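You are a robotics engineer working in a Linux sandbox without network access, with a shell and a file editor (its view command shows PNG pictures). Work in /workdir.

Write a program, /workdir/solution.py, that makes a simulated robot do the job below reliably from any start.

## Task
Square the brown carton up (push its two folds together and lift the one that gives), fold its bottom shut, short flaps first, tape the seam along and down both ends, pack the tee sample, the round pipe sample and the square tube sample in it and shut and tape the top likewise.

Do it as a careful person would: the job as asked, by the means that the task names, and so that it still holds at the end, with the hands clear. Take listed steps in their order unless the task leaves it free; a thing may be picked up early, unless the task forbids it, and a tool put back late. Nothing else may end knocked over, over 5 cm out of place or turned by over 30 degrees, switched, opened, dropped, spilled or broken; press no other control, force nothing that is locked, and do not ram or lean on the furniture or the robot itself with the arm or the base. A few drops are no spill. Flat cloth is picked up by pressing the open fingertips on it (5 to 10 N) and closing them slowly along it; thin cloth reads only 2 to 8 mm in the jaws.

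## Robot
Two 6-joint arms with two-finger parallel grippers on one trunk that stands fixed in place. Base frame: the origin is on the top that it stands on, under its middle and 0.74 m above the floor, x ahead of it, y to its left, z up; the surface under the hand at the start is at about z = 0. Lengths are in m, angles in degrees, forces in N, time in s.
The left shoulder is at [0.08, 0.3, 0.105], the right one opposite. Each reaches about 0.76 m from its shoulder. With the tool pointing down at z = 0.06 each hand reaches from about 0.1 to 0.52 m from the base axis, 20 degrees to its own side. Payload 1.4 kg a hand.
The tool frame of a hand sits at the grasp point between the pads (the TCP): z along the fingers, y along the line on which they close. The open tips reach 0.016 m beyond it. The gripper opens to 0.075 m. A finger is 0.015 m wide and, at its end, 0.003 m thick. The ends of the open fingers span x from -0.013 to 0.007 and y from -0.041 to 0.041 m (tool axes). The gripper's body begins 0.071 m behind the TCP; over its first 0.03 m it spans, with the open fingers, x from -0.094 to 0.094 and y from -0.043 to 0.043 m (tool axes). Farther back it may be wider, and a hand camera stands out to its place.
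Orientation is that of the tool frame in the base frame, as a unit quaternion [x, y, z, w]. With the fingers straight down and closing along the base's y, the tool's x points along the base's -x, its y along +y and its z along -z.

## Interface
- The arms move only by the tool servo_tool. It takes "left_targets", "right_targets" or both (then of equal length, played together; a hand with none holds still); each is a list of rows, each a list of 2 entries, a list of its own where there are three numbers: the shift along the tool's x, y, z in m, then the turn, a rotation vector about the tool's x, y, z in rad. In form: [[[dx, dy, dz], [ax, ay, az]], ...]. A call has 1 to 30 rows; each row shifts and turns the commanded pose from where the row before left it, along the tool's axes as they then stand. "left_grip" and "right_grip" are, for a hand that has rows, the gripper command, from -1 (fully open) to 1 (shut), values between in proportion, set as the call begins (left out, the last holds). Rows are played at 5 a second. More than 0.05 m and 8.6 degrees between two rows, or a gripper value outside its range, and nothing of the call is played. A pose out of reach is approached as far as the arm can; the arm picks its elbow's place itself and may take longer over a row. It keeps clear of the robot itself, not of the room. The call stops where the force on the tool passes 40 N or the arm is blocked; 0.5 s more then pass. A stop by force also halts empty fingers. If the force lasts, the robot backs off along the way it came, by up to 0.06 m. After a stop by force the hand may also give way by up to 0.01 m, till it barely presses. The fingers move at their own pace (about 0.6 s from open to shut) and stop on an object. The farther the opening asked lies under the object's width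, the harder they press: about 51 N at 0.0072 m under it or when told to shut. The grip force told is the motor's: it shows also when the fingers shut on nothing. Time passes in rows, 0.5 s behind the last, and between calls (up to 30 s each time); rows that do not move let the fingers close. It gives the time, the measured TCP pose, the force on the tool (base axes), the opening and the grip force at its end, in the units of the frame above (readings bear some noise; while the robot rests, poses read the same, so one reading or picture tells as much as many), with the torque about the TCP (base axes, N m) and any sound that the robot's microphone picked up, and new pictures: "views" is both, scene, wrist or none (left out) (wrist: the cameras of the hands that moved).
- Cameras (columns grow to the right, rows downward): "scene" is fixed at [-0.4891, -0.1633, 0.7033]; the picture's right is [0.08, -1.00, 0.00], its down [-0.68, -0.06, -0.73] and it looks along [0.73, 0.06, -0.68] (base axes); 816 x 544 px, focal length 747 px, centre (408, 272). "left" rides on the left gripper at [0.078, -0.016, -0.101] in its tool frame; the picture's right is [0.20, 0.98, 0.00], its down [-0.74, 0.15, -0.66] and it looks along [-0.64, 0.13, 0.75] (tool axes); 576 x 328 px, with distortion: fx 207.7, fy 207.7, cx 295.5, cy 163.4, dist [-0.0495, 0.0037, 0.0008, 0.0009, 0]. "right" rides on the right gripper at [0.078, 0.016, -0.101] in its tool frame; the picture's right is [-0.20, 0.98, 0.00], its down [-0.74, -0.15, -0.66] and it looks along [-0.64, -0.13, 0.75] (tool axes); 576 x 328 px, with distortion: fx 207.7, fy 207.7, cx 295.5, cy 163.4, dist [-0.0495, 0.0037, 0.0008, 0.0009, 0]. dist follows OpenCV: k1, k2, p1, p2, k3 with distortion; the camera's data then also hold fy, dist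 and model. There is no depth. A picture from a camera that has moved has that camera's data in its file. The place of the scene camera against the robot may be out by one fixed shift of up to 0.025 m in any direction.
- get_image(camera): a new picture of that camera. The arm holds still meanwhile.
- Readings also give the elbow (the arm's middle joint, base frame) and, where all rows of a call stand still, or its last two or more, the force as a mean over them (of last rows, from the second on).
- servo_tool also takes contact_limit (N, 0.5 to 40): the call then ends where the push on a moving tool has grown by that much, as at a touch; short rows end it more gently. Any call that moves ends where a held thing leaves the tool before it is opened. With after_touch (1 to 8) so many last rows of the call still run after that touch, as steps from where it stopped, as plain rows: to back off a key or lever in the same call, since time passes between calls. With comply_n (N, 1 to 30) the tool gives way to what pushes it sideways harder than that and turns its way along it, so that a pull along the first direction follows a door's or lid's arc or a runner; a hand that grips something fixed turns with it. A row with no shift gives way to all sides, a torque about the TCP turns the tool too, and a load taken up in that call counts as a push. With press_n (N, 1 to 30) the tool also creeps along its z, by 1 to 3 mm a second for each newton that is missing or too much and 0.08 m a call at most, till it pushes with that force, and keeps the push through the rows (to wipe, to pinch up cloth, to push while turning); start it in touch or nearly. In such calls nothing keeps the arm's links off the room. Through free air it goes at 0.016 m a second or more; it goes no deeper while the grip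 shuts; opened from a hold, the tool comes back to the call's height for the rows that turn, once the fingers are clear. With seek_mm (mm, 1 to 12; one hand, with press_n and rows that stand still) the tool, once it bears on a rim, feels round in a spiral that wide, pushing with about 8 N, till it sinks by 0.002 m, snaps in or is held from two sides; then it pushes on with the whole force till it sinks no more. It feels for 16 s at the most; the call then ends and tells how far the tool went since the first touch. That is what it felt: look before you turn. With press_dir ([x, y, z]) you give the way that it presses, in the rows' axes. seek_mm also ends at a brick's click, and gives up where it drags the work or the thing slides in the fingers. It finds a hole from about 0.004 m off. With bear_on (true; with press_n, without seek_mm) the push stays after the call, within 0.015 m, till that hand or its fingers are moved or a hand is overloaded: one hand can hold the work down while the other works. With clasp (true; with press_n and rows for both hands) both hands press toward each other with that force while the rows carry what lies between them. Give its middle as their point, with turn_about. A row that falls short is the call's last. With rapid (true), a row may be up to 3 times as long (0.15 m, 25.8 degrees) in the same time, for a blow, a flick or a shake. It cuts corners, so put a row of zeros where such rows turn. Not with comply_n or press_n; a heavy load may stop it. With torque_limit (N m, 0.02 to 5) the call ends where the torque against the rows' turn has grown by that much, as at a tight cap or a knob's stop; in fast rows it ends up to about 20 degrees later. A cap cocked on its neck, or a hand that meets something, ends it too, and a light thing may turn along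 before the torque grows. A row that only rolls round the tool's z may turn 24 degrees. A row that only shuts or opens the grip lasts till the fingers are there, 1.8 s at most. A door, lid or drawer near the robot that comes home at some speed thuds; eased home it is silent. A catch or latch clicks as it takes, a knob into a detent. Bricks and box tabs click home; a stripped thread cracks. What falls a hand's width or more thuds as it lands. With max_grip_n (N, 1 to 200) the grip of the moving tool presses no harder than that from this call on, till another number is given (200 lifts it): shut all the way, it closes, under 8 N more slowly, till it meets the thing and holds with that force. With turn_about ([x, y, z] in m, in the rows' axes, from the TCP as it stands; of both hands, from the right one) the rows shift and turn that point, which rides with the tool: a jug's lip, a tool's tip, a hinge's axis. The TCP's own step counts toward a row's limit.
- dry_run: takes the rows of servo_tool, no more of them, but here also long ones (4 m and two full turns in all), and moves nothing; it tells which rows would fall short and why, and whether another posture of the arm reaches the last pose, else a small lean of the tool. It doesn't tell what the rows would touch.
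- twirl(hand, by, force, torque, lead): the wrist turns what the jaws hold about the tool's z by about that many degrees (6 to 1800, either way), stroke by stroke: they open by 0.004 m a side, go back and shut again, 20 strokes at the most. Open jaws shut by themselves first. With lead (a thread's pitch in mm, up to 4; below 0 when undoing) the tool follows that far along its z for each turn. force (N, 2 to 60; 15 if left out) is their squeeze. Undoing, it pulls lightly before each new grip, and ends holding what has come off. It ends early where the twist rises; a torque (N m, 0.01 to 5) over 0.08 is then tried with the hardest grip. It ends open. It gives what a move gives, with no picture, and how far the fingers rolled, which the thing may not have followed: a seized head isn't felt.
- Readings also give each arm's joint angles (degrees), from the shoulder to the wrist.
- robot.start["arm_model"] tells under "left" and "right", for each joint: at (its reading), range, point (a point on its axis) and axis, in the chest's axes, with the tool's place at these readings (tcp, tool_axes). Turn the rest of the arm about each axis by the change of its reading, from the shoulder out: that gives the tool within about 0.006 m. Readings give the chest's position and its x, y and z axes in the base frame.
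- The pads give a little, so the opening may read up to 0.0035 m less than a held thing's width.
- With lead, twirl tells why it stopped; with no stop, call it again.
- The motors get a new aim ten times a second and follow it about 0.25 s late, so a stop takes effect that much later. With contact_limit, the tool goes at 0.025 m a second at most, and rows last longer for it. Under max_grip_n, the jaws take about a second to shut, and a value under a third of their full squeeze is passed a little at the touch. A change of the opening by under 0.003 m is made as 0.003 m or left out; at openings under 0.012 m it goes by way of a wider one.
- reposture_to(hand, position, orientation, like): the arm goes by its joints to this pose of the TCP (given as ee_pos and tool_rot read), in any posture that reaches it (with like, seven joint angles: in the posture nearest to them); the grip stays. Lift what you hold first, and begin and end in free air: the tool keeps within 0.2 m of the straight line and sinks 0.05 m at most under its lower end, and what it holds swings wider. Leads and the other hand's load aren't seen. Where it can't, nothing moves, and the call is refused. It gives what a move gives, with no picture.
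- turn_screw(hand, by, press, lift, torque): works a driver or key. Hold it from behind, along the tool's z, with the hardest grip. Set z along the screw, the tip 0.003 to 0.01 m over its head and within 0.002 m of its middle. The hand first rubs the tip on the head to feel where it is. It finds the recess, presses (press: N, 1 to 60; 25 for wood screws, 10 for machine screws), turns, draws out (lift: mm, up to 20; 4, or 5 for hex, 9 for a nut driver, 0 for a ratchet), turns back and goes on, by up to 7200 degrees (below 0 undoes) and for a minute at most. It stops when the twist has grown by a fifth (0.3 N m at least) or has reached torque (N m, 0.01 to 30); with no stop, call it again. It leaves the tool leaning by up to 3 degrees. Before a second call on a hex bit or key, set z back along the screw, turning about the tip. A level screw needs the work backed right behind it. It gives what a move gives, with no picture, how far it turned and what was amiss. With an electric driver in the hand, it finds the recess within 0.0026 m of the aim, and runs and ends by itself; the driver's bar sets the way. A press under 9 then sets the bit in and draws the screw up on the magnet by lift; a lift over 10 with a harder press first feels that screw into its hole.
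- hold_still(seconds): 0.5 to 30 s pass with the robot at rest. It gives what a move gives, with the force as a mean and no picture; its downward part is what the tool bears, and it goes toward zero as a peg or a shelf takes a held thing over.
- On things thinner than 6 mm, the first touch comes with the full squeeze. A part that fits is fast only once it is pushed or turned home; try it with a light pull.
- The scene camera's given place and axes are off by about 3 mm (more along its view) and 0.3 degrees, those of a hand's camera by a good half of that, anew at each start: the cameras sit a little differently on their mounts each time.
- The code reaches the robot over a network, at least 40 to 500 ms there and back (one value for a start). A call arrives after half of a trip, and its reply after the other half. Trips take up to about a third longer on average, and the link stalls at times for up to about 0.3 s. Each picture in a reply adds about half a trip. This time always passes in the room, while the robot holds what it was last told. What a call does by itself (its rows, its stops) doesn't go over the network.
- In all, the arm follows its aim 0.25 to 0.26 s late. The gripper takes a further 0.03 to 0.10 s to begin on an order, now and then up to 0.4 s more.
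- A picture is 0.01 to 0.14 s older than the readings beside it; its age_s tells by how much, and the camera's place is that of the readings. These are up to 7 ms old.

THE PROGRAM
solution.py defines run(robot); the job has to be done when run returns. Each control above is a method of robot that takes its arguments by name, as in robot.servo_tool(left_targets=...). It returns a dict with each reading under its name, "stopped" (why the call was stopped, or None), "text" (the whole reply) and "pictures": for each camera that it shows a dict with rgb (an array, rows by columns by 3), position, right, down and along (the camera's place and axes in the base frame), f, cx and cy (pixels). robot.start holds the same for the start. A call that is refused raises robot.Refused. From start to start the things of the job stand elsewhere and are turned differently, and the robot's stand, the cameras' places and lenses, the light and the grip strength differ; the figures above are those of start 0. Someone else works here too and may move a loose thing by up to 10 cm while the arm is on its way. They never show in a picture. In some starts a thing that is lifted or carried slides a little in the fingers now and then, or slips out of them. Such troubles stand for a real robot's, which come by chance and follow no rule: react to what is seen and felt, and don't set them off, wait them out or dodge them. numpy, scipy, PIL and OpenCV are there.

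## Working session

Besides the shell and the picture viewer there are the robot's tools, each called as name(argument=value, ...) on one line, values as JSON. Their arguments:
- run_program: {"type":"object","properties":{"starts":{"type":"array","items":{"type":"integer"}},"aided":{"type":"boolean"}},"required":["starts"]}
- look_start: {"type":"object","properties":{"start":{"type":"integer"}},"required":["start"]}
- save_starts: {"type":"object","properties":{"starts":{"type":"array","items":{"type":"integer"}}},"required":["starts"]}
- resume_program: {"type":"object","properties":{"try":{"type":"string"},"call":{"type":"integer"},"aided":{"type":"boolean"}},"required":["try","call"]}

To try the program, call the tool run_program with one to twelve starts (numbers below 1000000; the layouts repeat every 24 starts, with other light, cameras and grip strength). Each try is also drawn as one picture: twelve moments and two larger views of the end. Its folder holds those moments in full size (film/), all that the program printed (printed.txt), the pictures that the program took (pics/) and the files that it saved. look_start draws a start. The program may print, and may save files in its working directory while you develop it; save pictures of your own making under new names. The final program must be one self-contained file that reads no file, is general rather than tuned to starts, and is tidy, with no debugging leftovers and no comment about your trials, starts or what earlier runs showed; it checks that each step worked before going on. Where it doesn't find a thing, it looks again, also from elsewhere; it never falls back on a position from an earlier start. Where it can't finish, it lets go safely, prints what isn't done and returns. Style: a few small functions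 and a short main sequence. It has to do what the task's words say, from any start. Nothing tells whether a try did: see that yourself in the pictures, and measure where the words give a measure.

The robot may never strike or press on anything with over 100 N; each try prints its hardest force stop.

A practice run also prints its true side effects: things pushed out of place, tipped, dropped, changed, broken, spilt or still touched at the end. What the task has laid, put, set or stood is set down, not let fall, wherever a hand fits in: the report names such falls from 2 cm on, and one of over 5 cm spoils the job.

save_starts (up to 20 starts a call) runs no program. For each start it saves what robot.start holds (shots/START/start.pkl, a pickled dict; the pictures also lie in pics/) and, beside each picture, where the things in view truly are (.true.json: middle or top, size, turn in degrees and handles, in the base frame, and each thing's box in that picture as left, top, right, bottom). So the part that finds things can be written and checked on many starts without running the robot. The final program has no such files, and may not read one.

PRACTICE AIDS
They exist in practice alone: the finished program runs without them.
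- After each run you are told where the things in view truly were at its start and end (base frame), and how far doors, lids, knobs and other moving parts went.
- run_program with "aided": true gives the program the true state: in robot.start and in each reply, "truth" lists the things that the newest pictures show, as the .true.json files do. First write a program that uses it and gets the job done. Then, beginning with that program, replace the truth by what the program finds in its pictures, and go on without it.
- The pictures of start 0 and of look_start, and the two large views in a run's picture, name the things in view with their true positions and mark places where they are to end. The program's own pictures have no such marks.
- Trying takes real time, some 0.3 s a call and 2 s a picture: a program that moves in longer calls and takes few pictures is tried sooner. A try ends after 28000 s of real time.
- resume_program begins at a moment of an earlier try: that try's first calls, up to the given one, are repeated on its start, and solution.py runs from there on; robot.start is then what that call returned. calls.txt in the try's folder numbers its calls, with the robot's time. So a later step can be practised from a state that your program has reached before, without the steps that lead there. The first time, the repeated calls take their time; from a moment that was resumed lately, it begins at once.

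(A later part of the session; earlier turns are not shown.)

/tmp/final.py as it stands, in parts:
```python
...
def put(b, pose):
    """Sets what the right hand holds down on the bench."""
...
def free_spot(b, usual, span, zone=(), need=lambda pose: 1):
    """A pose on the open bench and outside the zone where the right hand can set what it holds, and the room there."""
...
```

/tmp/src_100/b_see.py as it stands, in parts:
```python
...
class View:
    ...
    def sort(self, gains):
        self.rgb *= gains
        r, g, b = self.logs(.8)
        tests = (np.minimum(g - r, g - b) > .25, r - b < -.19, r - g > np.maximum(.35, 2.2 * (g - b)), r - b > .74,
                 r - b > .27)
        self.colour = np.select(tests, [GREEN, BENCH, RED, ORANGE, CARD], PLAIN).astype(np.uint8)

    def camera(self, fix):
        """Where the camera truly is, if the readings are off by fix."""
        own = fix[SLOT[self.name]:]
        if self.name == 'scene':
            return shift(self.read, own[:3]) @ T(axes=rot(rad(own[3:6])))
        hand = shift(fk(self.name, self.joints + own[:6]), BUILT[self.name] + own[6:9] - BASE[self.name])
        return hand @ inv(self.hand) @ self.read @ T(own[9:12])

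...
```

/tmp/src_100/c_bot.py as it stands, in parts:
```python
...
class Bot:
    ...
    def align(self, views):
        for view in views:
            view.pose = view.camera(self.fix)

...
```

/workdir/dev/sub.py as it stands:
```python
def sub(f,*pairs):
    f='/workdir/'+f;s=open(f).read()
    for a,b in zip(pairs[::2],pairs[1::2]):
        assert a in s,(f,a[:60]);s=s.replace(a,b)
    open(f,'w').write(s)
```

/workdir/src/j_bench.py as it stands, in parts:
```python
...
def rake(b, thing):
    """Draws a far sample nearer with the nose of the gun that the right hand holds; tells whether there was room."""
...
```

```bash
cd /workdir; cat src/e_survey.py; cat src/j_bench.py; cat /tmp/ch.py
```

```text
# ---------------------------------------------------------------- getting to know the bench

CELLS = grid(np.arange(-.2, 1, .005), np.arange(-1, .6, .005), [0]).reshape(-1, 240, 3)
SWEEP = (.6, -.25), (.45, -.55), (.65, -.45), (.35, -.15), (.25, -.6)      # where the right hand's camera searches


class Job(Bot):
    """The robot together with what it knows of the things. At first, that is only where a search for each begins."""

    def __init__(self, robot):
        super().__init__(robot)
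        self.leaflet, self.gun = Leaflet(.45, -.05, -60), Gun(.35, -.4, 0)
        self.carton, self.samples = Carton(.2, -.1, -70, 2, 0, 0, 0, 0), {}
        self.first, self.held = self.joints(L), None     # held: a thing and its pose in the right hand
        self.bare = np.zeros(CELLS.shape[:2], bool)      # the cells that were seen as bare bench


def glance(b, h, target, slant=.6, distance=.3, roll=0):
    """A picture of the target, from above and from the arm's own side."""
    b.peer(h, target, unit((target - BASE[h]) * (1, 1, 0)) * slant - Z, distance, roll)
    return b.look(h)


def chart(b, views):
    """Notes where the bench is bare, and takes its far edge behind the leaflet for a wall."""
    b.align(views)
    blue = np.max([v.at(np.subtract(*v.logs(1)[::-2]), v.pixels(CELLS)) * ~v.hidden(CELLS) for v in views], 0)
    b.bare = blue > .19
    broad = cv2.morphologyEx(np.uint8(blue > .28), cv2.MORPH_OPEN, np.ones((9, 9))) > 0
    if broad.sum() > 400:
        normals = rz(b.leaflet.x[2] + np.arange(-25, 26))[:, :, 1]
        far = np.percentile(CELLS[broad] @ normals.T, 99.8, axis=0)
        i = np.argmin(far - normals @ b.leaflet.pose[:3, 3])
        P, r, _, _ = b.balls(L, b.joints(L))
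        reached = np.r_[P @ normals[i] + r + .002, b.balls(L, b.first)[0] @ normals[i]].max()
        hull = ConvexHull(CELLS[broad, :2]).equations
        b.bench = solid(T(), np.c_[hull[:, :2], 0 * hull[:, 2]], -hull[:, 2])
        b.solids['wall'] = [solid(T(), [-normals[i]], [-max(far[i] - .037, reached)])]


def covered(view, things):
    """The pixels in which these things stand."""
    image = np.zeros(view.colour.shape, np.uint8)
    for thing in things:
        for shape, M in zip(thing.shapes, thing.poses(thing.x)):
            corners = cv2.convexHull(np.int32(view.pixels(xf(M, shape.points))))
            cv2.polylines(cv2.fillConvexPoly(image, corners, 1), [corners], True, 1, 7)
    return image > 0


def small_things(b, views):
    """Places where something as large as a sample stands on the open bench and belongs to nothing known."""
    P = CELLS + Z * .018
    seen = np.array([~v.hidden(P) & ~v.at(covered(v, (b.leaflet, b.gun, b.carton)), v.pixels(P), True) for v in views])
    full = seen & [v.at(v.colour, v.pixels(P)) != BENCH for v in views]
    known = outside(CELLS[..., None, :] + Z * .002, .008, b.obstacles(['clutter', 'others', 'wall'])) < 0
    known |= np.min(list(off_stand(CELLS, .05).values()), 0) < 0
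    known |= outside(CELLS[..., None, :], -.025, b.solids['wall']) < 0
    ring = np.float32(abs(norm(grid(*[np.arange(-14, 15)] * 2), axis=1) - 12.5) < 2).reshape(29, 29)
    rough = cv2.filter2D(np.float32(~b.bare & ~known), -1, ring / ring.sum())
    score = cv2.blur(np.float32(full.sum(0) / (seen.sum(0) + .5) * ~known), (7, 7)) - 2 * rough
    score[known | (outside(CELLS[..., None, :], 0, [b.bench]) > -.03) | (norm(CELLS - BASE[R], axis=-1) > .9)] = 0
    score[cv2.blur(np.float32(b.bare), (9, 9)) > .97] = 0
    places = []
    while score.max() > .3 and len(places) < 10:
        places.append(CELLS.reshape(-1, 3)[score.argmax()])
        score[norm(CELLS - places[-1], axis=-1) < .065] = 0
    return places


def identify(b, p, views):
    """Each kind of sample fitted to the thing at p, in the three views that show it from nearest."""
    views = sorted(views, key=lambda view: norm(view.pose[:3, 3] - p) + view.hidden(p[None] + Z * .018)[0])[:3]
    kinds = [kind(*p[:2], 0) for kind in (Tee, Pipe, Tube)]
    for kind in kinds:
        kind.share, kind.x, _, _ = seek(b, kind, views, (.04, .04, 90), .006)
    return kinds


def match(fits):
    """The three samples that fit best, each at a place of its own."""
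    choices = [trio for trio in product(*zip(*fits))
               if all(norm(s.x[:2] - t.x[:2]) > .035 for s, t in combinations(trio, 2))]
    return max(choices, key=lambda trio: sum(sample.share for sample in trio), default=[])


def find_samples(b, views):
    """Looks closely at each small thing on the bench, till the three samples are known."""
    def sure(least):
        return sum(sample.share > least for sample in match(fits)) == 3

    tried, fits = [], []
    for spot in SWEEP:
        with suppress(Blocked):
            views = views + glance(b, R, V(*spot, 0), .5)
        chart(b, views)
        for p in small_things(b, views):
            if not sure(.62) and all(norm(p - q) > .03 for q in tried):
                tried.append(p)
                with suppress(Blocked):
                    views = views + glance(b, R, p + Z * .02, .5, .22)
                fits.append(identify(b, p, views))
        if sure(.55):
            break
    for sample in match(fits):
        if sample.share > .45:
            b.samples[sample.name] = sample
            note(b, sample)
    b.solids['others'] = [box(T(p), (-.03, -.03, 0), (.03, .03, .03)) for p in small_things(b, views)
                          if outside(p[None] + Z * .002, .05, b.obstacles(['clutter'])) > 0]


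def find_leaflet(b, views):
    """Searches the bench part by part for the leaflet."""
    guesses = [Leaflet(x, y, -60) for x in (.33, .57) for y in (-.35, -.2, -.05, .1, .25)]
    fits = [seek(b, guess, views, (.15, .09, 90), .03) for guess in guesses]
    b.leaflet.x = max(fits, key=lambda fit: merit(b, b.leaflet, views, fit))[1]
    if not find(b, [b.leaflet], views, (.02, .02, 4), .03, .2):
        raise Trouble('the leaflet is not to be seen')


def search(b, thing, views, *how):
    """Searches the whole bench for the thing, with more views from elsewhere till it is found."""
    spots = list(SWEEP)
    while not find(b, [thing], views, *how):
        if not spots:
            raise Trouble(f'the {thing.name} is not to be seen')
        with suppress(Blocked):
            views = views + glance(b, R, V(*spots.pop(), 0), .5) + b.look('scene')


def survey(b):
    """Finds the things, and from their pictures learns how far the robot's readings are off."""
    b.solids, b.samples, views = {}, {}, b.look('scene', R, L)
    find_leaflet(b, views)
    chart(b, views)
    b.solids.update(clutter=[solid(T(), [Z], [.06])], leaflet=Thing.solids(b.leaflet, b.leaflet.x))
    for h in BASE:
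        b.travel(h, fk(h, np.r_[b.joints(h)[0], -22, 88, 75, 0, 0]))
    b.solids['clutter'] += [(N, d + .015) for N, d in b.leaflet.solids(b.leaflet.x)]
    views += glance(b, L, V(.2, 0, 0)) + glance(b, R, V(.3, -.25, 0), .2) + b.look('scene')
    find(b, [b.carton], views, (.3, .35, 90), .1)
    find_leaflet(b, views)
    middle = xf(b.carton.pose, X * .075)
    for slant, roll in ((.8, -70), (.5, 70)):
        views += glance(b, L, middle, slant, .3, roll) + glance(b, R, middle + X * .08, slant - .3, .3, roll)
    views += glance(b, R, V(.4, -.5, 0))
    b.correct(0 * DOUBT, b.prior)                        # the close views tell more than the far ones did
    search(b, b.carton, views[6:], (.3, .35, 90), .04, .7)
    find(b, [b.carton], views[3:6], (.02, .02, 4), .03, .7)
    search(b, b.gun, views, (.35, .4, 180))
    find(b, [b.leaflet], views[3:], (.1, .1, 20))
    find_samples(b, views)
    del b.solids['clutter']
    missing = {kind.name for kind in (Tee, Pipe, Tube)} - set(b.samples)
    if missing:
        raise Trouble('not found: ' + ', '.join(sorted(missing)))


# ---------------------------------------------------------------- making room on the bench

FOOT = grid(np.linspace(-.21, .21, 15), (-.096, 0, .096), [.015])     # of the leaflet
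HOOK = V(.153, -.052, .053)     # the rim of the gun's roller


def leaflet_room(b, M, P, radii=0):
    """How far the leaflet, at the poses M, stays from these balls."""
    return outside(xf(inv(M), P), radii, b.leaflet.solids(np.zeros(3)))


def by_edge(h, M, up, pitch, off=0, aslant=0):
    """Jaws on the side edge of the leaflet's face."""
    edge = T(xf(Leaflet.parts[0], V(.2 * SIDE[h], .006, up)), rz(-SIDE[h] * aslant))
    return M @ edge @ T(axes=Leaflet.parts[0, :3, :3] @ pointing(180 * (h == R), pitch)) @ T(Z * -off)


def swung(h, M, angle):
    """Where the leaflet gets to when its edge is drawn forward till it has turned by the angle."""
    pivot = T((-.087 * SIDE[h], -.03, 0))
    return M @ pivot @ flat(0, 0, -SIDE[h] * angle) @ inv(pivot)


def move_leaflet(b, need, usual, span):
    """Takes the leaflet by an edge and slides it to a pose near the usual one for which need(pose) is above 0.

    Where no hand can line up with an edge, the open jaws first swing the leaflet round."""
    def room(h, swing, x, y, yaw, up, pitch):
        M, start = flat(x, y, yaw), b.leaflet.pose
        hand = [by_edge(h, place, up, pitch, off, aslant) for off in (0, .04)
                for place, aslant in ((start, swing), (swung(h, start, swing), 0), (M, 0))]
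        folded = ik(h, np.stack(np.broadcast_arrays(*hand)))[0][..., 2].max(0)
        return np.min([need(M), b.fit(h, hand, ('leaflet', 'arm'), .04) * 5 + .01, (170 - folded) / 300,
                       outside(xf(M, FOOT), 0, b.obstacles(['leaflet'])) * 5], 0)

    def best(h, swing):
        x = choose(lambda *x: room(h, swing, *x), (*usual, .13, 15), (*span, .1, 13), .02)
        return min(room(h, swing, *x), .015) - .03 * norm(x[:2] - usual[:2]) - swing / 2000, h, swing, x

    def plan():
        choices = [best(h, 0) for h in BASE]
        if max(choices)[0] < -.012:
            choices += [best(h, swing) for h in BASE for swing in (14, 26)]
        choice[:] = _, h, swing, x = max(choices)
        print('#leaflet', h, swing, I(x * V(1000, 1000, 1, 1000, 1)), round(float(room(h, swing, *x)), 3))
        return {h: by_edge(h, b.leaflet.pose, *x[3:], .04, swing)}

    choice = []
    approach(b, b.leaflet, plan, {L: .05, R: .05})
    (_, h, swing, x), start = choice, b.leaflet.pose
    if b.leaflet.home is None:
        b.leaflet.home = b.leaflet.x.copy()
    for off in (.035, 0):
        with suppress(Short):
            b.move(h, by_edge(h, start, *x[3:], off, swing), .01)
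            b.settle(h)
    b.play({h: [by_edge(h, swung(h, start, a), *x[3:], 0, swing - a) for a in range(swing + 1)]})
    b.grip(h, 1)
    b.say('edge', h)
    if b.gap(h) > .001:
        b.follow({h: [by_edge(h, M, *x[3:]) for M in line(swung(h, start, swing), flat(*x[:3]), .01, 1.5)]})
        b.say('slid', h)
        b.relax(h)
        b.leaflet.x = x[:3]
        note(b, b.leaflet)
    b.grip(h, jaws(.04))
    with suppress(Short):
        b.move(h, b.goal[h] @ T(Z * -.04), .01)
    see(b, b.leaflet, least=.45)


def rake(b, thing):
    """Draws a far sample nearer with the nose of the gun that the right hand holds; tells whether there was room."""
    def hook(turn, lean, drawn, z):
        head = deg(np.arctan2(*(p - BASE[R])[1::-1]))
        u = rz(head + turn)[..., 0]
        behind = abs(u @ thing.pose[:3, :3]) @ thing.half + .022 - drawn
        axes = rz(head) @ ry(90 - lean) @ rx(180) @ rz(9)
        return T(p + u * behind[..., None] + Z * z, axes) @ T(-HOOK) @ inv(b.held[1])

    def room(turn, first, last, drawn):
        poses = [hook(turn, *at, z) for at in ((first, 0), (last, drawn)) for z in (.005, .07)]
        lane = p + Z * .01 + V(1, .7, .4)[:, None] * (poses[2] - poses[0])[..., None, :3, 3]
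        return np.minimum(b.fit(R, poses, (thing.name, 'arm')), outside(lane, .02, b.obstacles([thing.name])))

    p = thing.pose[:3, 3]
    usual = 0, 18, 10, np.clip(distance(thing) - .5, .11, .16)
    turn, first, last, drawn = x = choose(room, usual, (35, 22, 25, .04), .015)
    print('#rake', thing.name, I(x * V(1, 1, 1, 1000)), round(float(room(*x)), 3))
    if room(*x) < -.01:
        return False
    bring(b, {R: hook(turn, first, 0, .08)})
    b.say('hover', R)
    with suppress(Short):
        b.move(R, hook(turn, first, 0, -.014), .005)
    z = (b.pose(R) - hook(turn, first, 0, 0))[2, 3]
    b.say(f'hook {z:.3f}', R)
    with suppress(Short):
        b.play({R: line(hook(turn, first, .003, min(z, .015)), hook(turn, last, drawn, min(z, .015) + .003), .006)})
    b.say('raked', R)
    step = (drawn - .02) * unit((hook(turn, 0, .1, 0) - hook(turn, 0, 0, 0))[:2, 3])
    b.solids[thing.name] = [part for t in (0, .33, .67, 1) for part in thing.solids(thing.x + V(*step * t, 0))]
    thing.x[:2] += step * .6
    with suppress(Short):
        b.nudge(R, Z * .07, .015)
    return True


def lane(thing):
    """The strip of the bench along which a far sample is drawn."""
    return box(flat(*thing.x[:2], deg(np.arctan2(*(thing.x[:2] - BASE[R][:2])[::-1]))), (-.2, -.07, -1), (0, .07, 1))


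def draw_near(b, zone=()):
    """Rakes the samples one by one, each over a clear bench, till the right hand reaches them all."""
    for _ in range(7):
        far = out_of_reach(b)
        if not far:
            return
        lanes = [lane(thing) for thing in far]
        for thing in sorted(b.samples.values(), key=distance):
            if thing not in far and within(thing, lanes):
                with suppress(Blocked):
                    bring_closer(b, thing, [*zone, *lanes])
        pick(b, b.gun)
        check_hold(b)
        raked = next((thing for thing in far if rake(b, thing)), far[0])
        del lanes[far.index(raked)]
        put(b, free_spot(b, b.gun.x, (.35, .35, 90), [*zone, *lanes])[0])
        for thing in far:
            if norm(thing.x[:2] - raked.x[:2]) < .2:
                inspect(b, thing)


def foreseen(b):
    """The robot as it will be when the carton stands open for packing."""
    carton = b.carton if b.carton.height == UPRIGHT else turned(b.carton.but(TAPING))[1]
    return unladen(b, carton=carton.solids(carton.x))


def bring_closer(b, thing, zone=()):
    """Sets a sample down outside the zone, if possible where it can be taken straight from above."""
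    others = [other for other in (b.gun, *b.samples.values()) if other is not thing]
    for least, margin in ((0, .015), (-.004, .035), (-.006, .055)):      # first those that are in the arm's way
        if best_grasp(b, thing)[0] >= least:
            break
        _, grasp, x = best_grasp(b, thing, skip=[other.name for other in others])
        P, radii, _, _ = b.balls(R, ik(R, thing.pose @ grasp.pose(*x))[0], grasp.opening)
        for other in others:
            set_aside(b, other, [*zone, *[box(T(p), [-r] * 3, [r] * 3) for p, r in zip(P, radii + margin)]])
    pick(b, thing)
    usual, later = (.5, -.35, yaw_of(b.pose(R) @ b.held[1])), foreseen(b)
    for again in ([g.pose(*g.usual) for g in thing.grasps(True)], [inv(b.held[1])]):
        spot, room = free_spot(b, usual, (.25, .35, 90), zone, lambda pose: np.max(
            [grasp_room(later, thing, pose @ M, .06) for M in again], 0) - .006)
        if room > 0:
            break
    put(b, spot)
    see(b, thing, least=.5)


def work_zone(b):
    """The part of the bench that the carton is going to pass over, with room for the right hand at its end."""
    flats = [area(lerp(b.carton.pose, OPENING, t), -.12, .265, -.13, .13) for t in (.2, .6, 1)]
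    return flats + [area(OPENING, .2, .335, -.1, .06)] + turning_zone()


def distance(thing):
    return norm(thing.x[:2] - BASE[R][:2])


def out_of_reach(b):
    """The samples that lie too far off for the right hand, the nearest first."""
    return [thing for thing in sorted(b.samples.values(), key=distance)
            if distance(thing) > .53 and best_grasp(unladen(b), thing, skip=(Gun.name, *b.samples))[0] < .007]


def arm_room(b):
    """Balls that fill the arms where they come near the leaflet: at the carton, and out at the samples."""
    hands = [(L, anchor(OPENING)), (L, on_top(b.carton.but(TAPING, height=UPRIGHT), -.035, .06, 0, -42, 45))]
    lanes = []
    for thing in b.samples.values():
        room, grasp, x = best_grasp(b, thing, skip=list(b.solids))
        if room < .007:
            lanes.append((np.linspace(BASE[R], V(*thing.x[:2], .06), 12), [.06] * 12))
        elif distance(thing) > .45:
            hands.append((R, thing.pose @ grasp.pose(*x)))
    return [np.concatenate(part) for part in zip(*[b.balls(h, ik(h, M)[0], 0)[:2] for h, M in hands], *lanes)]


def make_room(b):
    """Gets the leaflet and the small things out of the carton's way, and the samples within reach."""
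    def need(M):
        return np.minimum(leaflet_room(b, M, *arms), outside(xf(M, FOOT), 0, zone) + .006)

    arms, zone = arm_room(b), work_zone(b)
    for least in (-.007, -.012, -.02):
        if need(b.leaflet.pose) < least:
            with suppress(Blocked):
                move_leaflet(b, need, b.leaflet.x, (.3, .3, 40))
    b.mark('leaflet')
    zone.append(solid(T(), [-Y], [.12]))
    draw_near(b, zone)
    set_aside(b, b.gun, zone[:-1])
    for thing in sorted(b.samples.values(), key=distance):
        if within(thing, zone[:-1]) or best_grasp(foreseen(b), thing, skip=(Gun.name, *b.samples))[0] < .002:
            bring_closer(b, thing, zone)


def astray(thing):
    return thing.home is not None and (V(*dist(thing.pose, flat(*thing.home))) > (.032, 24)).any()


def tidy(b):
    """Puts back what was moved, first sliding the carton from the leaflet's place, and takes the hands away."""
    def room(x, y, yaw):
        C = flat(x, y, yaw)
        pins = [pin_room(b, h, [C @ T(Z * .07)], usual, ('carton', 'arm', 'leaflet')) for h, usual in PINS.items()]
        return np.min([leaflet_room(b, flat(*b.leaflet.home), xf(C, base)) + .007,
                       clearance(b, xf(C, base), 0, ('carton', 'leaflet'))] + pins, 0)

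    base = grid(np.linspace(-.114, .114, 9), np.linspace(-.08, .08, 7), [0])
    for _ in range(3):
        if astray(see(b, b.gun)):
            pick(b, b.gun)
            put(b, free_spot(b, b.gun.home, (.02, .02, 12))[0])
        if astray(b.leaflet):
            if leaflet_room(b, flat(*b.leaflet.home), xf(b.carton.pose, base)) < -.012:
                slide(b, flat(*choose(room, b.carton.x[:3], (.15, .15, 35), .015)))
            beside = xf(b.carton.pose, base)
            move_leaflet(b, lambda M: leaflet_room(b, M, beside) + .015, b.leaflet.home, (.02, .02, 20))
    for h in BASE:
        withdraw(b, h)
    if astray(b.gun) or astray(b.leaflet):
        raise Trouble('not everything is back in its place')
exec(open('/workdir/dev/vis.py').read())
lg=load(sys.argv[1]);s=lg['marks']['s0'];b=revive(s);vs=[review(e,b.fix) for e in lg['views'] if e[0]<=s['n']];b.align(vs)
B=np.array([v.at(np.subtract(*v.logs(1)[::-2]), v.pixels(CELLS)) * ~v.hidden(CELLS) for v in vs]);blue=B.max(0)
broad = cv2.morphologyEx(np.uint8(blue > .28), cv2.MORPH_OPEN, np.ones((9, 9))) > 0
far=broad&(CELLS@V(.707,.707,0)>.56);print(len(vs),[(v.n,v.name[0],int(((x>.28)&far).sum())) for v,x in zip(vs,B)])
k=np.argsort([-((x>.28)&far).sum() for x in B])[:2]
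im=np.uint8(np.clip(blue*300,0,255))[...,None].repeat(3,2);im[broad,2]=255;im=cv2.resize(im.transpose(1,0,2)[::-1,::-1],(544,408))
tile([im]+[cv2.resize(draw(vs[i],[]),(576,328)) for i in k],3,scale=.75)
```

```bash
cd /workdir; cat dev/vis.py | head -60; grep -n "align(" src/*.py; grep -n "\.rgb" src/*.py dev/*.py | head -20
```

```text
exec(open('/workdir/dev/lib.py').read())
exec(open('/workdir/dev/harness.py').read())
class Still:
    def __init__(s,r): s.start=r
def load(run): return pickle.load(open(sorted(glob.glob(f'/workdir/runs/{run}*'))[0]+'/log.pkl','rb'))
def revive(snap,fix=None):
    b=Dev(Still(snap['r']),dict(snap));b._seen=snap['seen']
    if fix is not None: b.fix=fix
    return b
def review(e,fix=None,tints=None):
    n,name,p,snap=e;b=revive(snap,fix)
    if tints: b.tints=tints
    v=Job.view(b,name,dict(p,rgb=cv2.imdecode(p['rgb'],1)));v.n=n;return v
PAL=np.uint8([(200,100,0),(60,120,170),(0,160,255),(0,0,255),(0,255,0),(220,220,220)])
def draw(v,things,zoom=1,crop=False):
    im=np.uint8(255*np.clip(v.rgb[:,:,::-1]/255,0,1)**.8).copy();im[v.robot<9]=im[v.robot<9]*.7
    im=cv2.resize(im,None,fx=zoom,fy=zoom,interpolation=cv2.INTER_CUBIC)
    for t in things:
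        keep,mine,uv,out=outline(v,t.shapes,t.poses(t.x))
        if len(keep):
            off,ok=borders(v,uv,out,mine,4)
            for p,o,k in zip(uv,off,ok): cv2.circle(im,tuple(np.int32(((p+.5)*zoom-.5)*8)),10,(0,255,0) if k and abs(o)<2 else (0,0,255),-1,16,3)
    if crop: t=things[0];c=v.pixels(marks(t.shapes,t.poses(t.x)).mean(0))*zoom;im=cv2.getRectSubPix(im,crop,(int(c[0]),int(c[1])))
    cv2.putText(im,f'{v.n}{v.name[0]}',(3,16),0,.6,(0,255,255),2);return im
src/c_bot.py:80:    def align(self, views):
src/d_things.py:191:    b.align(views)
src/d_things.py:204:    b.align(views)
src/e_survey.py:28:    b.align(views)
src/b_see.py:18:        self.rgb = np.float32(picture['rgb'])
src/b_see.py:19:        self.robot, self.screens = np.full(self.rgb.shape[:2], 9, np.float32), []
src/b_see.py:22:        return np.log(cv2.GaussianBlur(self.rgb, (0, 0), blur) + 6).transpose(2, 0, 1)
src/b_see.py:34:        self.rgb *= gains
src/b_see.py:157:    rgb = cv2.remap(view.rgb, spots, None, cv2.INTER_LINEAR)
dev/legq.py:10:        uv=np.float32(v.pixels(P));im=cv2.remap(np.uint8(255*np.clip(v.rgb[:,:,::-1]/255,0,1)**.7),uv[...,0],uv[...,1],1);im=cv2.resize(im,None,fx=1.5,fy=1.5)
dev/q4.py:6:        im=cv2.resize(np.uint8(255*(v.rgb[:,:,::-1]/255)**.7),None,fx=z,fy=z,interpolation=cv2.INTER_CUBIC)
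dev/vis.py:16:    im=np.uint8(255*np.clip(v.rgb[:,:,::-1]/255,0,1)**.8).copy();im[v.robot<9]=im[v.robot<9]*.7
```

```bash
cd /workdir; cat src/f_handle.py
```

```text
# ---------------------------------------------------------------- handling things

REST = {L: V(-75, -35, 95, 60, 0, 0), R: V(-45, -35, 95, 60, 0, 0)}
HUB = V(.038, .01, .055)        # the top of the gun's roll


def withdraw(b, h):
    b.travel(h, fk(h, REST[h]))


def bring(b, goals, gaps=()):
    """Takes the hands to their goals one after the other, the second first out of the way if need be."""
    for i, (h, goal) in enumerate(goals.items()):
        idle = not i and not b.push[OTHER[h]]
        gap = dict(gaps).get(h)
        if idle and b.room(h, ik(h, goal)[0], list(b.solids), tips=.03) < min(.015, b.fit(h, [goal], ['arm'], None)):
            withdraw(b, OTHER[h])
        try:
            b.travel(h, goal, gap)
        except Blocked:
            if not idle:
                raise
            withdraw(b, OTHER[h])
            b.travel(h, goal, gap)


def see(b, *guesses, least=.6):
    """Finds a thing anew and gives the guess that fits. Where the cameras don't show it, they look from elsewhere."""
    thing, views = guesses[0], b.look()
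    middle, found = xf(thing.pose, Z * (.1 if thing.name == 'carton' else .02)), find(b, guesses, views, least=least)
    for i, (h, slant, roll) in enumerate(((R, .6, 0), (L, .7, 0), (R, 1, 70), (L, 1, -70), (R, .3, -70))):
        if not found and not b.push[h] + b.borne[h] and norm(middle - BASE[h]) < .85:
            b.solids[thing.name] = [part for guess in guesses for part in guess.solids(guess.x)]
            with suppress(Blocked):
                views += glance(b, h, middle, slant, .3, roll) + b.look('scene')
                span, enough = tuple(thing.span + V(.02, .02, 3) * i), least - (least - .45) * i / 4
                found = find(b, guesses, views, span, least=enough) or find(b, guesses, views[-2:], span, least=least)
    found = found or find(b, guesses, views, least=.38)
    if not found:
        note(b, thing)
        raise Trouble(f'the {thing.name} is not to be seen')
    return found


def inspect(b, thing):
    """Finds a small thing anew from close by."""
    with suppress(Blocked):
        b.peer(R, xf(thing.pose, Z * .02), unit((thing.pose[:3, 3] - BASE[R]) * (1, 1, 0)) * .5 - Z, .24)
    see(b, thing)


def approach(b, thing, plan, gaps=()):
    """Brings the hands to the poses of plan(), and does so anew if the thing has been moved meanwhile."""
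    for _ in range(4):
        before = thing.pose
        bring(b, plan(), gaps)
        in_view = find(b, [thing], b.look(), least=.5)
        if not in_view:
            see(b, thing, least=.5)
        moved, turned = dist(thing.pose, before)
        if moved < .012 and (wrap(turned, 180) ** 2 < 36 or isinstance(thing, Pipe)):
            return None if in_view else bring(b, plan(), gaps)
    raise Trouble(f'the {thing.name} does not stay put')


def clearance(b, P, radii, skip=()):
    """How far the balls that fill a thing stay from the robot's stand and from other things."""
    return np.min([g.min(-1) - .012 for g in off_stand(P, radii).values()] + [outside(P, radii, b.obstacles(skip))], 0)


def standing_room(b, thing, pose):
    """How much room a small thing has at this pose, also from the edge of the bench."""
    P = xf(pose, thing.balls[:, :3])
    inland = (b.bench[1] - P[..., :4, :] @ b.bench[0].T).min((-1, -2)) - .045
    return np.minimum(inland, clearance(b, P, thing.balls[:, 3], [thing.name]) - .01)


def backed(M, by=.03):
    """The tool pose from which to go to M."""
    return shift(M, (Z - M[..., :3, 2]) * by)


def eased(M, h=R):
    """The hand's pose M, leaning outward where its wrist would have to bend too far."""
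    q = ik(h, M)[0]
    lean = rz(q[..., 0]) @ ry(-.6 * np.clip(q[..., 3] - 78, 0, 20)) @ rz(-q[..., 0])
    return T(M[..., :3, 3], lean @ M[..., :3, :3])


def unladen(b, **solids):
    """The robot as it would be with empty hands, and with these obstacles changed."""
    other = copy(b)
    other.load, other.solids = dict.fromkeys(BASE, NOTHING), {**b.solids, **solids}
    return other


def grasp_room(b, thing, M, opening, skip=()):
    return b.fit(R, [M, eased(backed(M))], (thing.name, 'arm', *skip), opening)


def best_grasp(b, thing, upright=False, skip=()):
    """How much room the right hand has to take the thing, by which grasp, and how that is varied."""
    def best(grasp):
        def room(*x):
            return grasp_room(b, thing, thing.pose @ grasp.pose(*x), grasp.opening, skip)

        x = choose(room, grasp.usual, grasp.span, .006 if thing is b.gun else .012)
        return min(room(*x), .012) - .0001 * norm(x - grasp.usual) / 5, grasp, x

    return max(map(best, thing.grasps(upright)), key=lambda choice: choice[0])


def haul(b, gun):
    """Draws the gun under the open fingertips to where the right hand can take it, if there is such a way."""
    def hand(pose, head, pitch, z=0):
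        return tip(pose, HUB + Z * z, head, pitch)

    def room(x, y, yaw, *angles):
        way = [flat(*(a + (z - a) * t for a, z in zip(gun.x, (x, y, yaw)))) for t in (0, .5, 1)]
        hands = [hand(pose, *angles, z) for pose in way for z in (0, .03)]
        return np.min([b.fit(R, hands, (gun.name, 'arm'), .05), standing_room(b, gun, way[2]) + .01,
                       standing_room(b, gun, way[1]) + .025, grasp_room(b, gun, way[2] @ M, .06) - .004], 0)

    def plan():
        outward = gun.x[:2] - BASE[R][:2]
        usual = *(gun.x[:2] - unit(outward) * .1), gun.x[2], deg(np.arctan2(*outward[::-1])) - gun.x[2], 72
        x[:] = choose(room, usual, (.2, .2, 30, 45, 22), .012)
        print('#haul', I(gun.x * MM), I(x * (1000, 1000, 1, 1, 1)), round(float(room(*x)), 3))
        return {R: hand(gun.pose, *x[3:], .03)}

    x, M = np.zeros(5), gun.grasps(False)[0].pose(0, 0, 80, 0)
    plan()
    if room(*x) > -.006:
        approach(b, gun, plan, {R: .05})
        gun.home = gun.x.copy() if gun.home is None else gun.home
        start, goal = gun.pose, flat(*x[:3])
        b.goal[R] = b.touch(R, hand(start, *x[3:]))
        b.press(R, -9 * Z)
        path = [pose @ inv(start) @ b.goal[R] for pose in line(start, goal, .01, 2)]
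        b.push[R] = [(unit((path[-1] - b.goal[R])[:3, 3]) * 4 - 9 * Z, END)]
        b.follow({R: path}, .012, 2)
        b.say('hauled', R)
        b.relax(R)
        b.nudge(R, Z * .04)
        gun.x = x[:3]
        see(b, gun)


def pick(b, thing, upright=False):
    """Takes the thing with the right hand."""
    def plan():
        choice[:] = _, grasp, x = best_grasp(b, thing, upright)
        return {R: eased(backed(thing.pose @ grasp.pose(*x)))}

    choice = []
    for _ in range(2):
        if thing is b.gun and best_grasp(b, thing)[0] < -.005:
            haul(b, thing)
    approach(b, thing, plan, {R: thing.grasps(upright)[0].opening})
    above, (room, grasp, x) = plan()[R], choice
    print('#grasp', thing.name, I(x * V(1000, 1, 1, 1)), round(float(room), 3))
    if room < -.008:
        raise Blocked(f'no room to take the {thing.name}')
    if dist(above, b.goal[R])[1] > 20:
        bring(b, {R: above})
    M = thing.pose @ grasp.pose(*x)
    b.move(R, lerp(M, above, .6))
    b.settle(R)
    b.move(R, M, .01)
    b.settle(R)
    b.grip(R, 1)
    b.say('grip', R)
    if abs(b.gap(R) + .001 - grasp.width) > .004:
        raise Trouble(f'the {thing.name} was missed')
    if thing.home is None:
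        thing.home = thing.x.copy()
    b.held = thing, inv(grasp.pose(*x * (1, 0, 1, 0)))
    b.load[R] = np.c_[xf(b.held[1], thing.balls[:, :3]), thing.balls[:, 3]]
    b.borne[R] = [(Z * thing.weight, b.load[R][:4, :3].mean(0) * .6 + b.held[1][:3, 3] * .4)]
    del b.solids[thing.name]
    with suppress(Short):
        b.move(R, above, .012)


def lower(b, M):
    """Lowers what the right hand holds till it stands, with the hand at about M."""
    b.move(R, lerp(M, eased(shift(M, Z * .06)), .33), .02)
    b.settle(R)
    if norm((b.pose(R) - b.goal[R])[:2, 3]) > .02:
        raise Trouble(f'the {b.held[0].name} has met something')
    b.move(R, shift(M, Z * .008), .006)
    b.borne[R] = []
    b.move(R, shift(b.touch(R, M), Z * -.001))
    b.say('set', R)


def release(b, wider):
    """Opens the right hand by so much, and notes where the thing from it is."""
    thing, hold = b.held
    pose = b.pose(R) @ hold
    thing.x = V(*pose[:2, 3], yaw_of(pose))
    b.held, b.load[R], b.borne[R] = None, NOTHING, []
    note(b, thing)
    b.grip(R, jaws(min(b.gap(R) + wider, .075)))


def put(b, pose):
    """Sets what the right hand holds down on the bench."""
    M = pose @ inv(b.held[1])
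    bring(b, {R: eased(shift(M, Z * .06))})
    lower(b, M)
    release(b, .035)
    b.move(R, eased(backed(b.goal[R])), .015)


def free_spot(b, usual, span, zone=(), need=lambda pose: 1):
    """A pose on the open bench and outside the zone where the right hand can set what it holds, and the room there."""
    def room(x, y, yaw):
        pose = flat(x, y, yaw)
        M = pose @ inv(hold)
        gaps = [standing_room(b, thing, pose), outside(xf(pose, thing.balls[:, :3]), thing.balls[:, 3], zone) + .015,
                grasp_room(bare, thing, M, .06), ik(R, shift(M, Z * .012))[1] / 400]
        return np.minimum(need(pose), np.min(gaps, 0))

    (thing, hold), bare = b.held, unladen(b, carton=[(N, d + .008) for N, d in b.solids['carton']])
    x = choose(room, usual, span, .012)
    print('#spot', thing.name, I(x * MM), round(float(room(*x)), 3))
    return flat(*x), room(*x)


def within(thing, zone):
    return outside(xf(thing.pose, thing.balls[:, :3]), thing.balls[:, 3], zone) < -.012


def set_aside(b, thing, zone):
    """Moves the thing out of the zone, if it lies there."""
    if within(thing, zone):
        pick(b, thing)
        place = b.pose(R) @ b.held[1]
        put(b, free_spot(b, (*place[:2, 3], yaw_of(place)), (.35, .35, 90), zone)[0])
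        see(b, thing, least=.5)
```

```bash
cd /workdir; python3 - <<'E'
exec(open('dev/sub.py').read())
sub('src/b_see.py',"""        self.rgb = np.float32(picture['rgb'])
""","""        self.rgb, self.gains = np.float32(picture['rgb']), np.ones(3)
""","""        self.rgb *= gains
""","""        self.rgb *= gains / self.gains
        self.gains = gains
""")
sub('src/c_bot.py',"""    def align(self, views):
        for view in views:
            view.pose = view.camera(self.fix)
""","""    def align(self, views):
        \"\"\"Brings earlier views in line with what is now known of their cameras.\"\"\"
        for view in views:
            view.pose = view.camera(self.fix)
            if np.any(view.gains != self.tints[view.name][1]):
                view.sort(self.tints[view.name][1])
""")
sub('src/j_bench.py',"""        raked = next((thing for thing in far if rake(b, thing)), far[0])
        del lanes[far.index(raked)]
        put(b, free_spot(b, b.gun.x, (.35, .35, 90), [*zone, *lanes])[0])
        for thing in far:
""","""        raked = next((thing for thing in far if rake(b, thing)), None)
        lanes = [strip for strip, thing in zip(lanes, far) if thing is not raked]
        put(b, free_spot(b, b.gun.x, (.35, .35, 90), [*zone, *lanes])[0])
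        if raked is None:
            return
        for thing in far:
""")
E
grep -n "draw_near" src/*.py; cat src/y_main.py; cat src/k_pack.py | sed -n 1,200p; cat dev/harness.py | head -80
```

```text
src/j_bench.py:116:def draw_near(b, zone=()):
src/j_bench.py:207:    draw_near(b, zone)
src/k_pack.py:15:            draw_near(b)


# ---------------------------------------------------------------- the job

STEPS = (('finding the things', survey), ('making room', make_room), ('squaring the carton up', square_up),
         ('turning it bottom up', turn_bottom_up), ('folding its bottom', shut), ('taping its bottom', tape),
         ('turning it upright', turn_upright), ('packing the tee', lambda b: pack(b, Tee)),
         ('packing the pipe', lambda b: pack(b, Pipe)), ('packing the tube', lambda b: pack(b, Tube)),
         ('folding its top', shut), ('taping its top', tape), ('putting things back', tidy))


def unload(b):
    """Sets down what the right hand still holds."""
    if b.held:
        put(b, free_spot(b, b.held[0].x, (.1, .1, 45))[0])


def let_go(b):
    """Takes the force off, backs the hands away, and sets down what the right one holds or looks where it fell."""
    b.relax(L, R)
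    lost = b.held[0] if b.held and b.gap(R) < .002 else None
    if lost:
        release(b, .03)
    for h in BASE:
        with suppress(Trouble):
            b.goal[h] = b.pose(h)
            if not (h == R and b.held) and b.now[h + '_gripper_force'] > 10 and b.gap(h) > .0005:
                b.grip(h, jaws(min(b.gap(h) + .02, .075)))
            b.move(h, eased(backed(b.goal[h], .025), h), .01)
    with suppress(Trouble):
        withdraw(b, L)
    with suppress(Trouble):
        if lost:
            see(b, lost, least=.5)
        unload(b)
        withdraw(b, R)


def review(b):
    """Finds the carton anew after a trouble, whatever has become of it."""
    c, guesses = b.carton, []
    if c.height == LYING and c.x[4:].max() < 45:
        guesses = [c.but(angle=a) for a in (2, 30, 55, 90)] + [c.but(FOLDING, 88, height=BOTTOM_UP)]
    elif c.height != UPRIGHT and c.x[4:].min() > 80:
        guesses = turned(c.but(FOLDING))
    b.carton, views = see(b, c, *guesses), b.look()
    for i in range(4) if b.carton.height else ():
        guesses = [b.carton.folded(i, a) for a in (3, 55) if a < b.carton.x[4 + i] - 25]
        b.carton = (guesses and find(b, [b.carton] + guesses, views, (.01, .01, 3)) or b.carton).but()
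    if b.carton.x[4 + FAR] < 38:                         # the short flaps may not be far enough in
        b.carton.x[4:] = np.minimum(b.carton.x[4:], 75)


def attempt(b, step):
    """Does a step, up to four times over; gives the last trouble if it never worked."""
    for again in range(4):
        try:
            if again and step is not survey:
                unload(b)
                review(b)
            return step(b)
        except (Trouble, ValueError) as why:
            trouble = why
            b.oops(why)
            let_go(b)
    return trouble


def job(b):
    for i, (name, step) in enumerate(STEPS):
        if i < b.done: continue
        trouble = attempt(b, step)
        if trouble:
            print(f'Not done: {", ".join(name for name, _ in STEPS[i:])} ({trouble}).')
            return
        b.done = i + 1; b.mark(f's{i}')
        if i == b.last: return
    print('The carton is packed and taped.')


# ---------------------------------------------------------------- packing

BERTHS = {Tee: (.047, 10), Pipe: (-.047, 0), Tube: (.005, 0)}     # across the carton, and how the hand leans there


def fetch(b, thing):
    """Takes a sample straight from above. One that lies too far off for that is first set down nearer."""
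    for _ in range(3):
        see(b, thing, least=.5)
        if best_grasp(b, thing, True)[0] > .002:
            return pick(b, thing, True)
        if best_grasp(b, thing, skip=(Gun.name, *b.samples))[0] < -.002:
            draw_near(b)
        bring_closer(b, thing)
    raise Trouble(f'the {thing.name} cannot be taken from above')


def put_in(b, thing):
    """Sets a sample down in the middle of the carton's length, where the short flaps will pass over it."""
    def inside(y, z, lean):
        return b.carton.pose @ T((0, y, z), rx(lean) @ pointing(0, 90))

    y, lean = BERTHS[type(thing)]
    withdraw(b, L)
    fetch(b, thing)
    approach(b, b.carton, lambda: {R: inside(.005, .24, 19)})
    b.settle(R)
    M = inside(y, .007, lean) @ T(-b.held[1][:3, 3] * (0, 1, 1))
    way = [inside(.005, .24, 19), inside(.005, .17, 8), inside(0, .125, 0), shift(M, Z * .045)]
    for pose in way:
        b.move(R, pose, .015)
        b.settle(R)
        b.say('in', R)
    lower(b, M)
    if dist(b.pose(R), M)[0] > .016:
        raise Trouble(f'the {thing.name} does not go down into the carton')
    release(b, .009)
    for pose in way[::-1]:
        b.move(R, pose, .015)


def pack(b, kind):
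    thing = b.samples[kind.name]
    if (abs(xf(inv(b.carton.pose), thing.pose[:3, 3])[:2]) > (LONG, SHORT)).any():
        put_in(b, thing)
    del b.samples[thing.name], b.solids[thing.name]

# ---- development harness (not part of the final program)
import pickle,time,base64,zlib,traceback
np.set_printoptions(precision=4,suppress=True,linewidth=200)
def I(v): return '('+','.join(str(int(round(x))) for x in v)+')'
MM=V(1000,1000,1)
def pack_(o):
    if isinstance(o,Thing): return ('THING',type(o).__name__,{k:pack_(v) for k,v in o.__dict__.items() if k not in('shapes',)})
    if isinstance(o,dict): return {k:pack_(v) for k,v in o.items()}
    if isinstance(o,list): return [pack_(v) for v in o]
    if isinstance(o,tuple) and o and isinstance(o[0],Thing): return [pack_(v) for v in o]
    return o
def unpack(o):
    if isinstance(o,tuple) and len(o)==3 and isinstance(o[0],str) and o[0]=='THING': t=globals()[o[1]].__new__(globals()[o[1]]);t.__dict__.update(unpack(o[2]));return t
    if isinstance(o,dict): return {k:unpack(v) for k,v in o.items()}
    if isinstance(o,list): return [unpack(v) for v in o]
    return o
class Dev(Job):
    done=0
    @property
    def last(s): return LAST
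    def oops(s,e):
        print('TROUBLE',f'#{s.n}',e,[f'{f.name}:{f.lineno}' for f in traceback.extract_tb(e.__traceback__)][1:-1]);s._oops=getattr(s,'_oops',0)+1
        if s._oops>OOPS: raise KeyError('enough')
    def __init__(s,robot,state=None):
        Job.__init__(s,robot);s.n=0;s.truth={};s._log=[];s._views=[];s._marks={}
        if state and state['bias'][L].ndim==1: state['bias']={h:np.zeros((2,6)) for h in BASE}
        if state: state.pop('r',0);state.pop('seen',0);s.__dict__.update(unpack(state));BASE.update({h:BUILT[h]+s.fix[SLOT[h]+6:][:3] for h in BASE})
        if s.held: s.held=(s.samples.get(s.held[0].name,s.gun),s.held[1])
        s.note(s.now)
    def note(s,r):
        if 'truth' not in r and 'time' not in r: return
        s._seen={t['name']:t for t in r.get('truth',[]) or []};s.truth.update(s._seen)
    def snap(s):
        d=pack_({k:v for k,v in s.__dict__.items() if k not in('robot','now') and not k.startswith('_')})
        d['seen']=s._seen;d['r']={k:v for k,v in s.now.items() if k not in('pictures','truth','text')};return pickle.loads(pickle.dumps(d))
    def mark(s,name): s._marks[name]=s.snap();print(f'== {name} @{s.n} t{s.now["time"]:.0f}',carton_state(s))
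    def call(s,control,**a):
        if s.now['time']>TCAP: raise KeyError('enough time')
        r=Job.call(s,control,**a);s.n+=1;s.note(r)
        msg=[l for l in r.get('text','').split('\n') if 'out of reach' in l or 'stopped' in l or 'sound' in l or ('heard' in l and 'rip' not in l and 'snap' not in l)]
        if control=='dry_run' and ('short by' in r['text'] or not hasattr(s,'_dry')): s._dry=1;print('   dry',r['text'][:200].replace('\n',' '));msg=0
        if msg: print(f'   >>#{s.n}',[l[:40]+'..'+l[-110:] if len(l)>160 else l for l in msg])
        s._log.append(pickle.loads(pickle.dumps(dict(n=s.n,seen=s._seen,r={k:v for k,v in s.now.items() if k not in('pictures','truth','text')},goal=s.goal,fix=s.fix,push=s.push,sent=s.sent,side=s.side,bias=s.bias))));return r
    def view(s,name,picture):
        v=Job.view(s,name,picture);v.n=s.n
        if SAVE: s._views.append((s.n,name,dict(picture,rgb=cv2.imencode('.png',picture['rgb'])[1]),dict(s.snap(),bare=0,inland=0)))
        return v
    def play(s,paths,grips=(),**o):
        for h,p in paths.items():
            q,m=ik(h,p)
            if m.min()<0: print('! reach',h,I(q[m.argmin()]),round(m.min(),1),int(m.argmin()),len(p))
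            keep=s.load[h];s.load[h]=keep[:0];c=s.room(h,q,skip=[k for k in s.solids if k not in('leaflet','wall')]+['arm'],tips=.05).min();s.load[h]=keep
            if c<-.005: print(f'! room #{s.n}',h,round(c,3))
        Job.play(s,paths,grips)
    def force(s,h): return np.array(s.now.get(h+'_mean force',s.now[h+'_wrist_force']))
    def say(s,tag,*hs):
        print(f'#{s.n} {tag}',*[f'|{h[0]} p{I(s.pose(h)[:3,3]*1000)} e{I((s.pose(h)-s.goal[h])[:3,3]*1000)} a{I(deg(rotvec(s.pose(h)[:3,:3]@s.goal[h][:3,:3].T)))} F{I(s.force(h))} g{s.gap(h)*1000:.0f}' for h in hs],carton_state(s))
    def gunsay(s,Q,a,roller):
        o='';t=s._seen.get('red tape gun');M=cpose(s) if s._seen and 'MOCK' not in globals() else None
        if t and M is not None:
            n=M[:3,2]*np.sign(M[:3,2]@Q[:3,1]);c,h=[(V(*p)-M[:3,3])@n for p in(t['centre'],t['handles'][0])];o=f'Y{(c+1.57*(c-h))*1000:.0f} lean{deg((h-c)/.092):.0f} d{I(Q[:3,:3].T@(t["centre"]-xf(s.pose(R)@s.held[1],Z*.029))*1000)} C{I(xf(inv(Q),M[:3,3])[:2]*1000)}{wrap(yaw_of(M)-yaw_of(Q),180):.0f}'
        snd=[l for l in s.now.get('text','').split('\n') if l.startswith('heard')]
        print(f'#{s.n}',I(V(*a)*(1000,1000,1,1,1)),'ro',I(xf(inv(Q)@s.pose(R),roller)*1000),'F',I(Q[:3,:3].T@s.force(R)),o,*[l[7:] for l in snd])
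SAVE=True;LAST=99;OOPS=5;TCAP=3500
def part(b,n): return b._seen.get(('brown carton '+n).strip())
def W(b):
    for k in('left','right','back'):
        t=part(b,k+' wall')
        if t: return 180-t['now'] if k=='back' else t['now']
    return 90
def cpose(b):
    """true pose of the carton: origin mid of the walls, x to the right wall, y to the top, z to the back wall"""
    w=rad(W(b));s=V(np.cos(w),0,np.sin(w));n=V(s[2],0,-s[0])
    Q={'left wall':(V(-.11,0,0)-n*.002,n),'right wall':(V(.11,0,0)+n*.002,-n),'back wall':(s*.075+V(0,0,.002),V(0,0,-1)),'':(-s*.075-V(0,0,.002),V(0,0,1))};P={k:v[0] for k,v in Q.items()}
    for w,(p,n) in Q.items():
        w=w.split(' ')[0] or 'front'
        for e,k in(('top',1),('bottom',-1)):
            t=part(b,f'{w} {e} flap')
            if t: a=rad(t['now']);P[f'{w} {e} flap']=p+n*.0375*np.sin(a)+V(0,k*((.0465 if w in('left','right') else .0505)+.0375*np.cos(a)),0)
```

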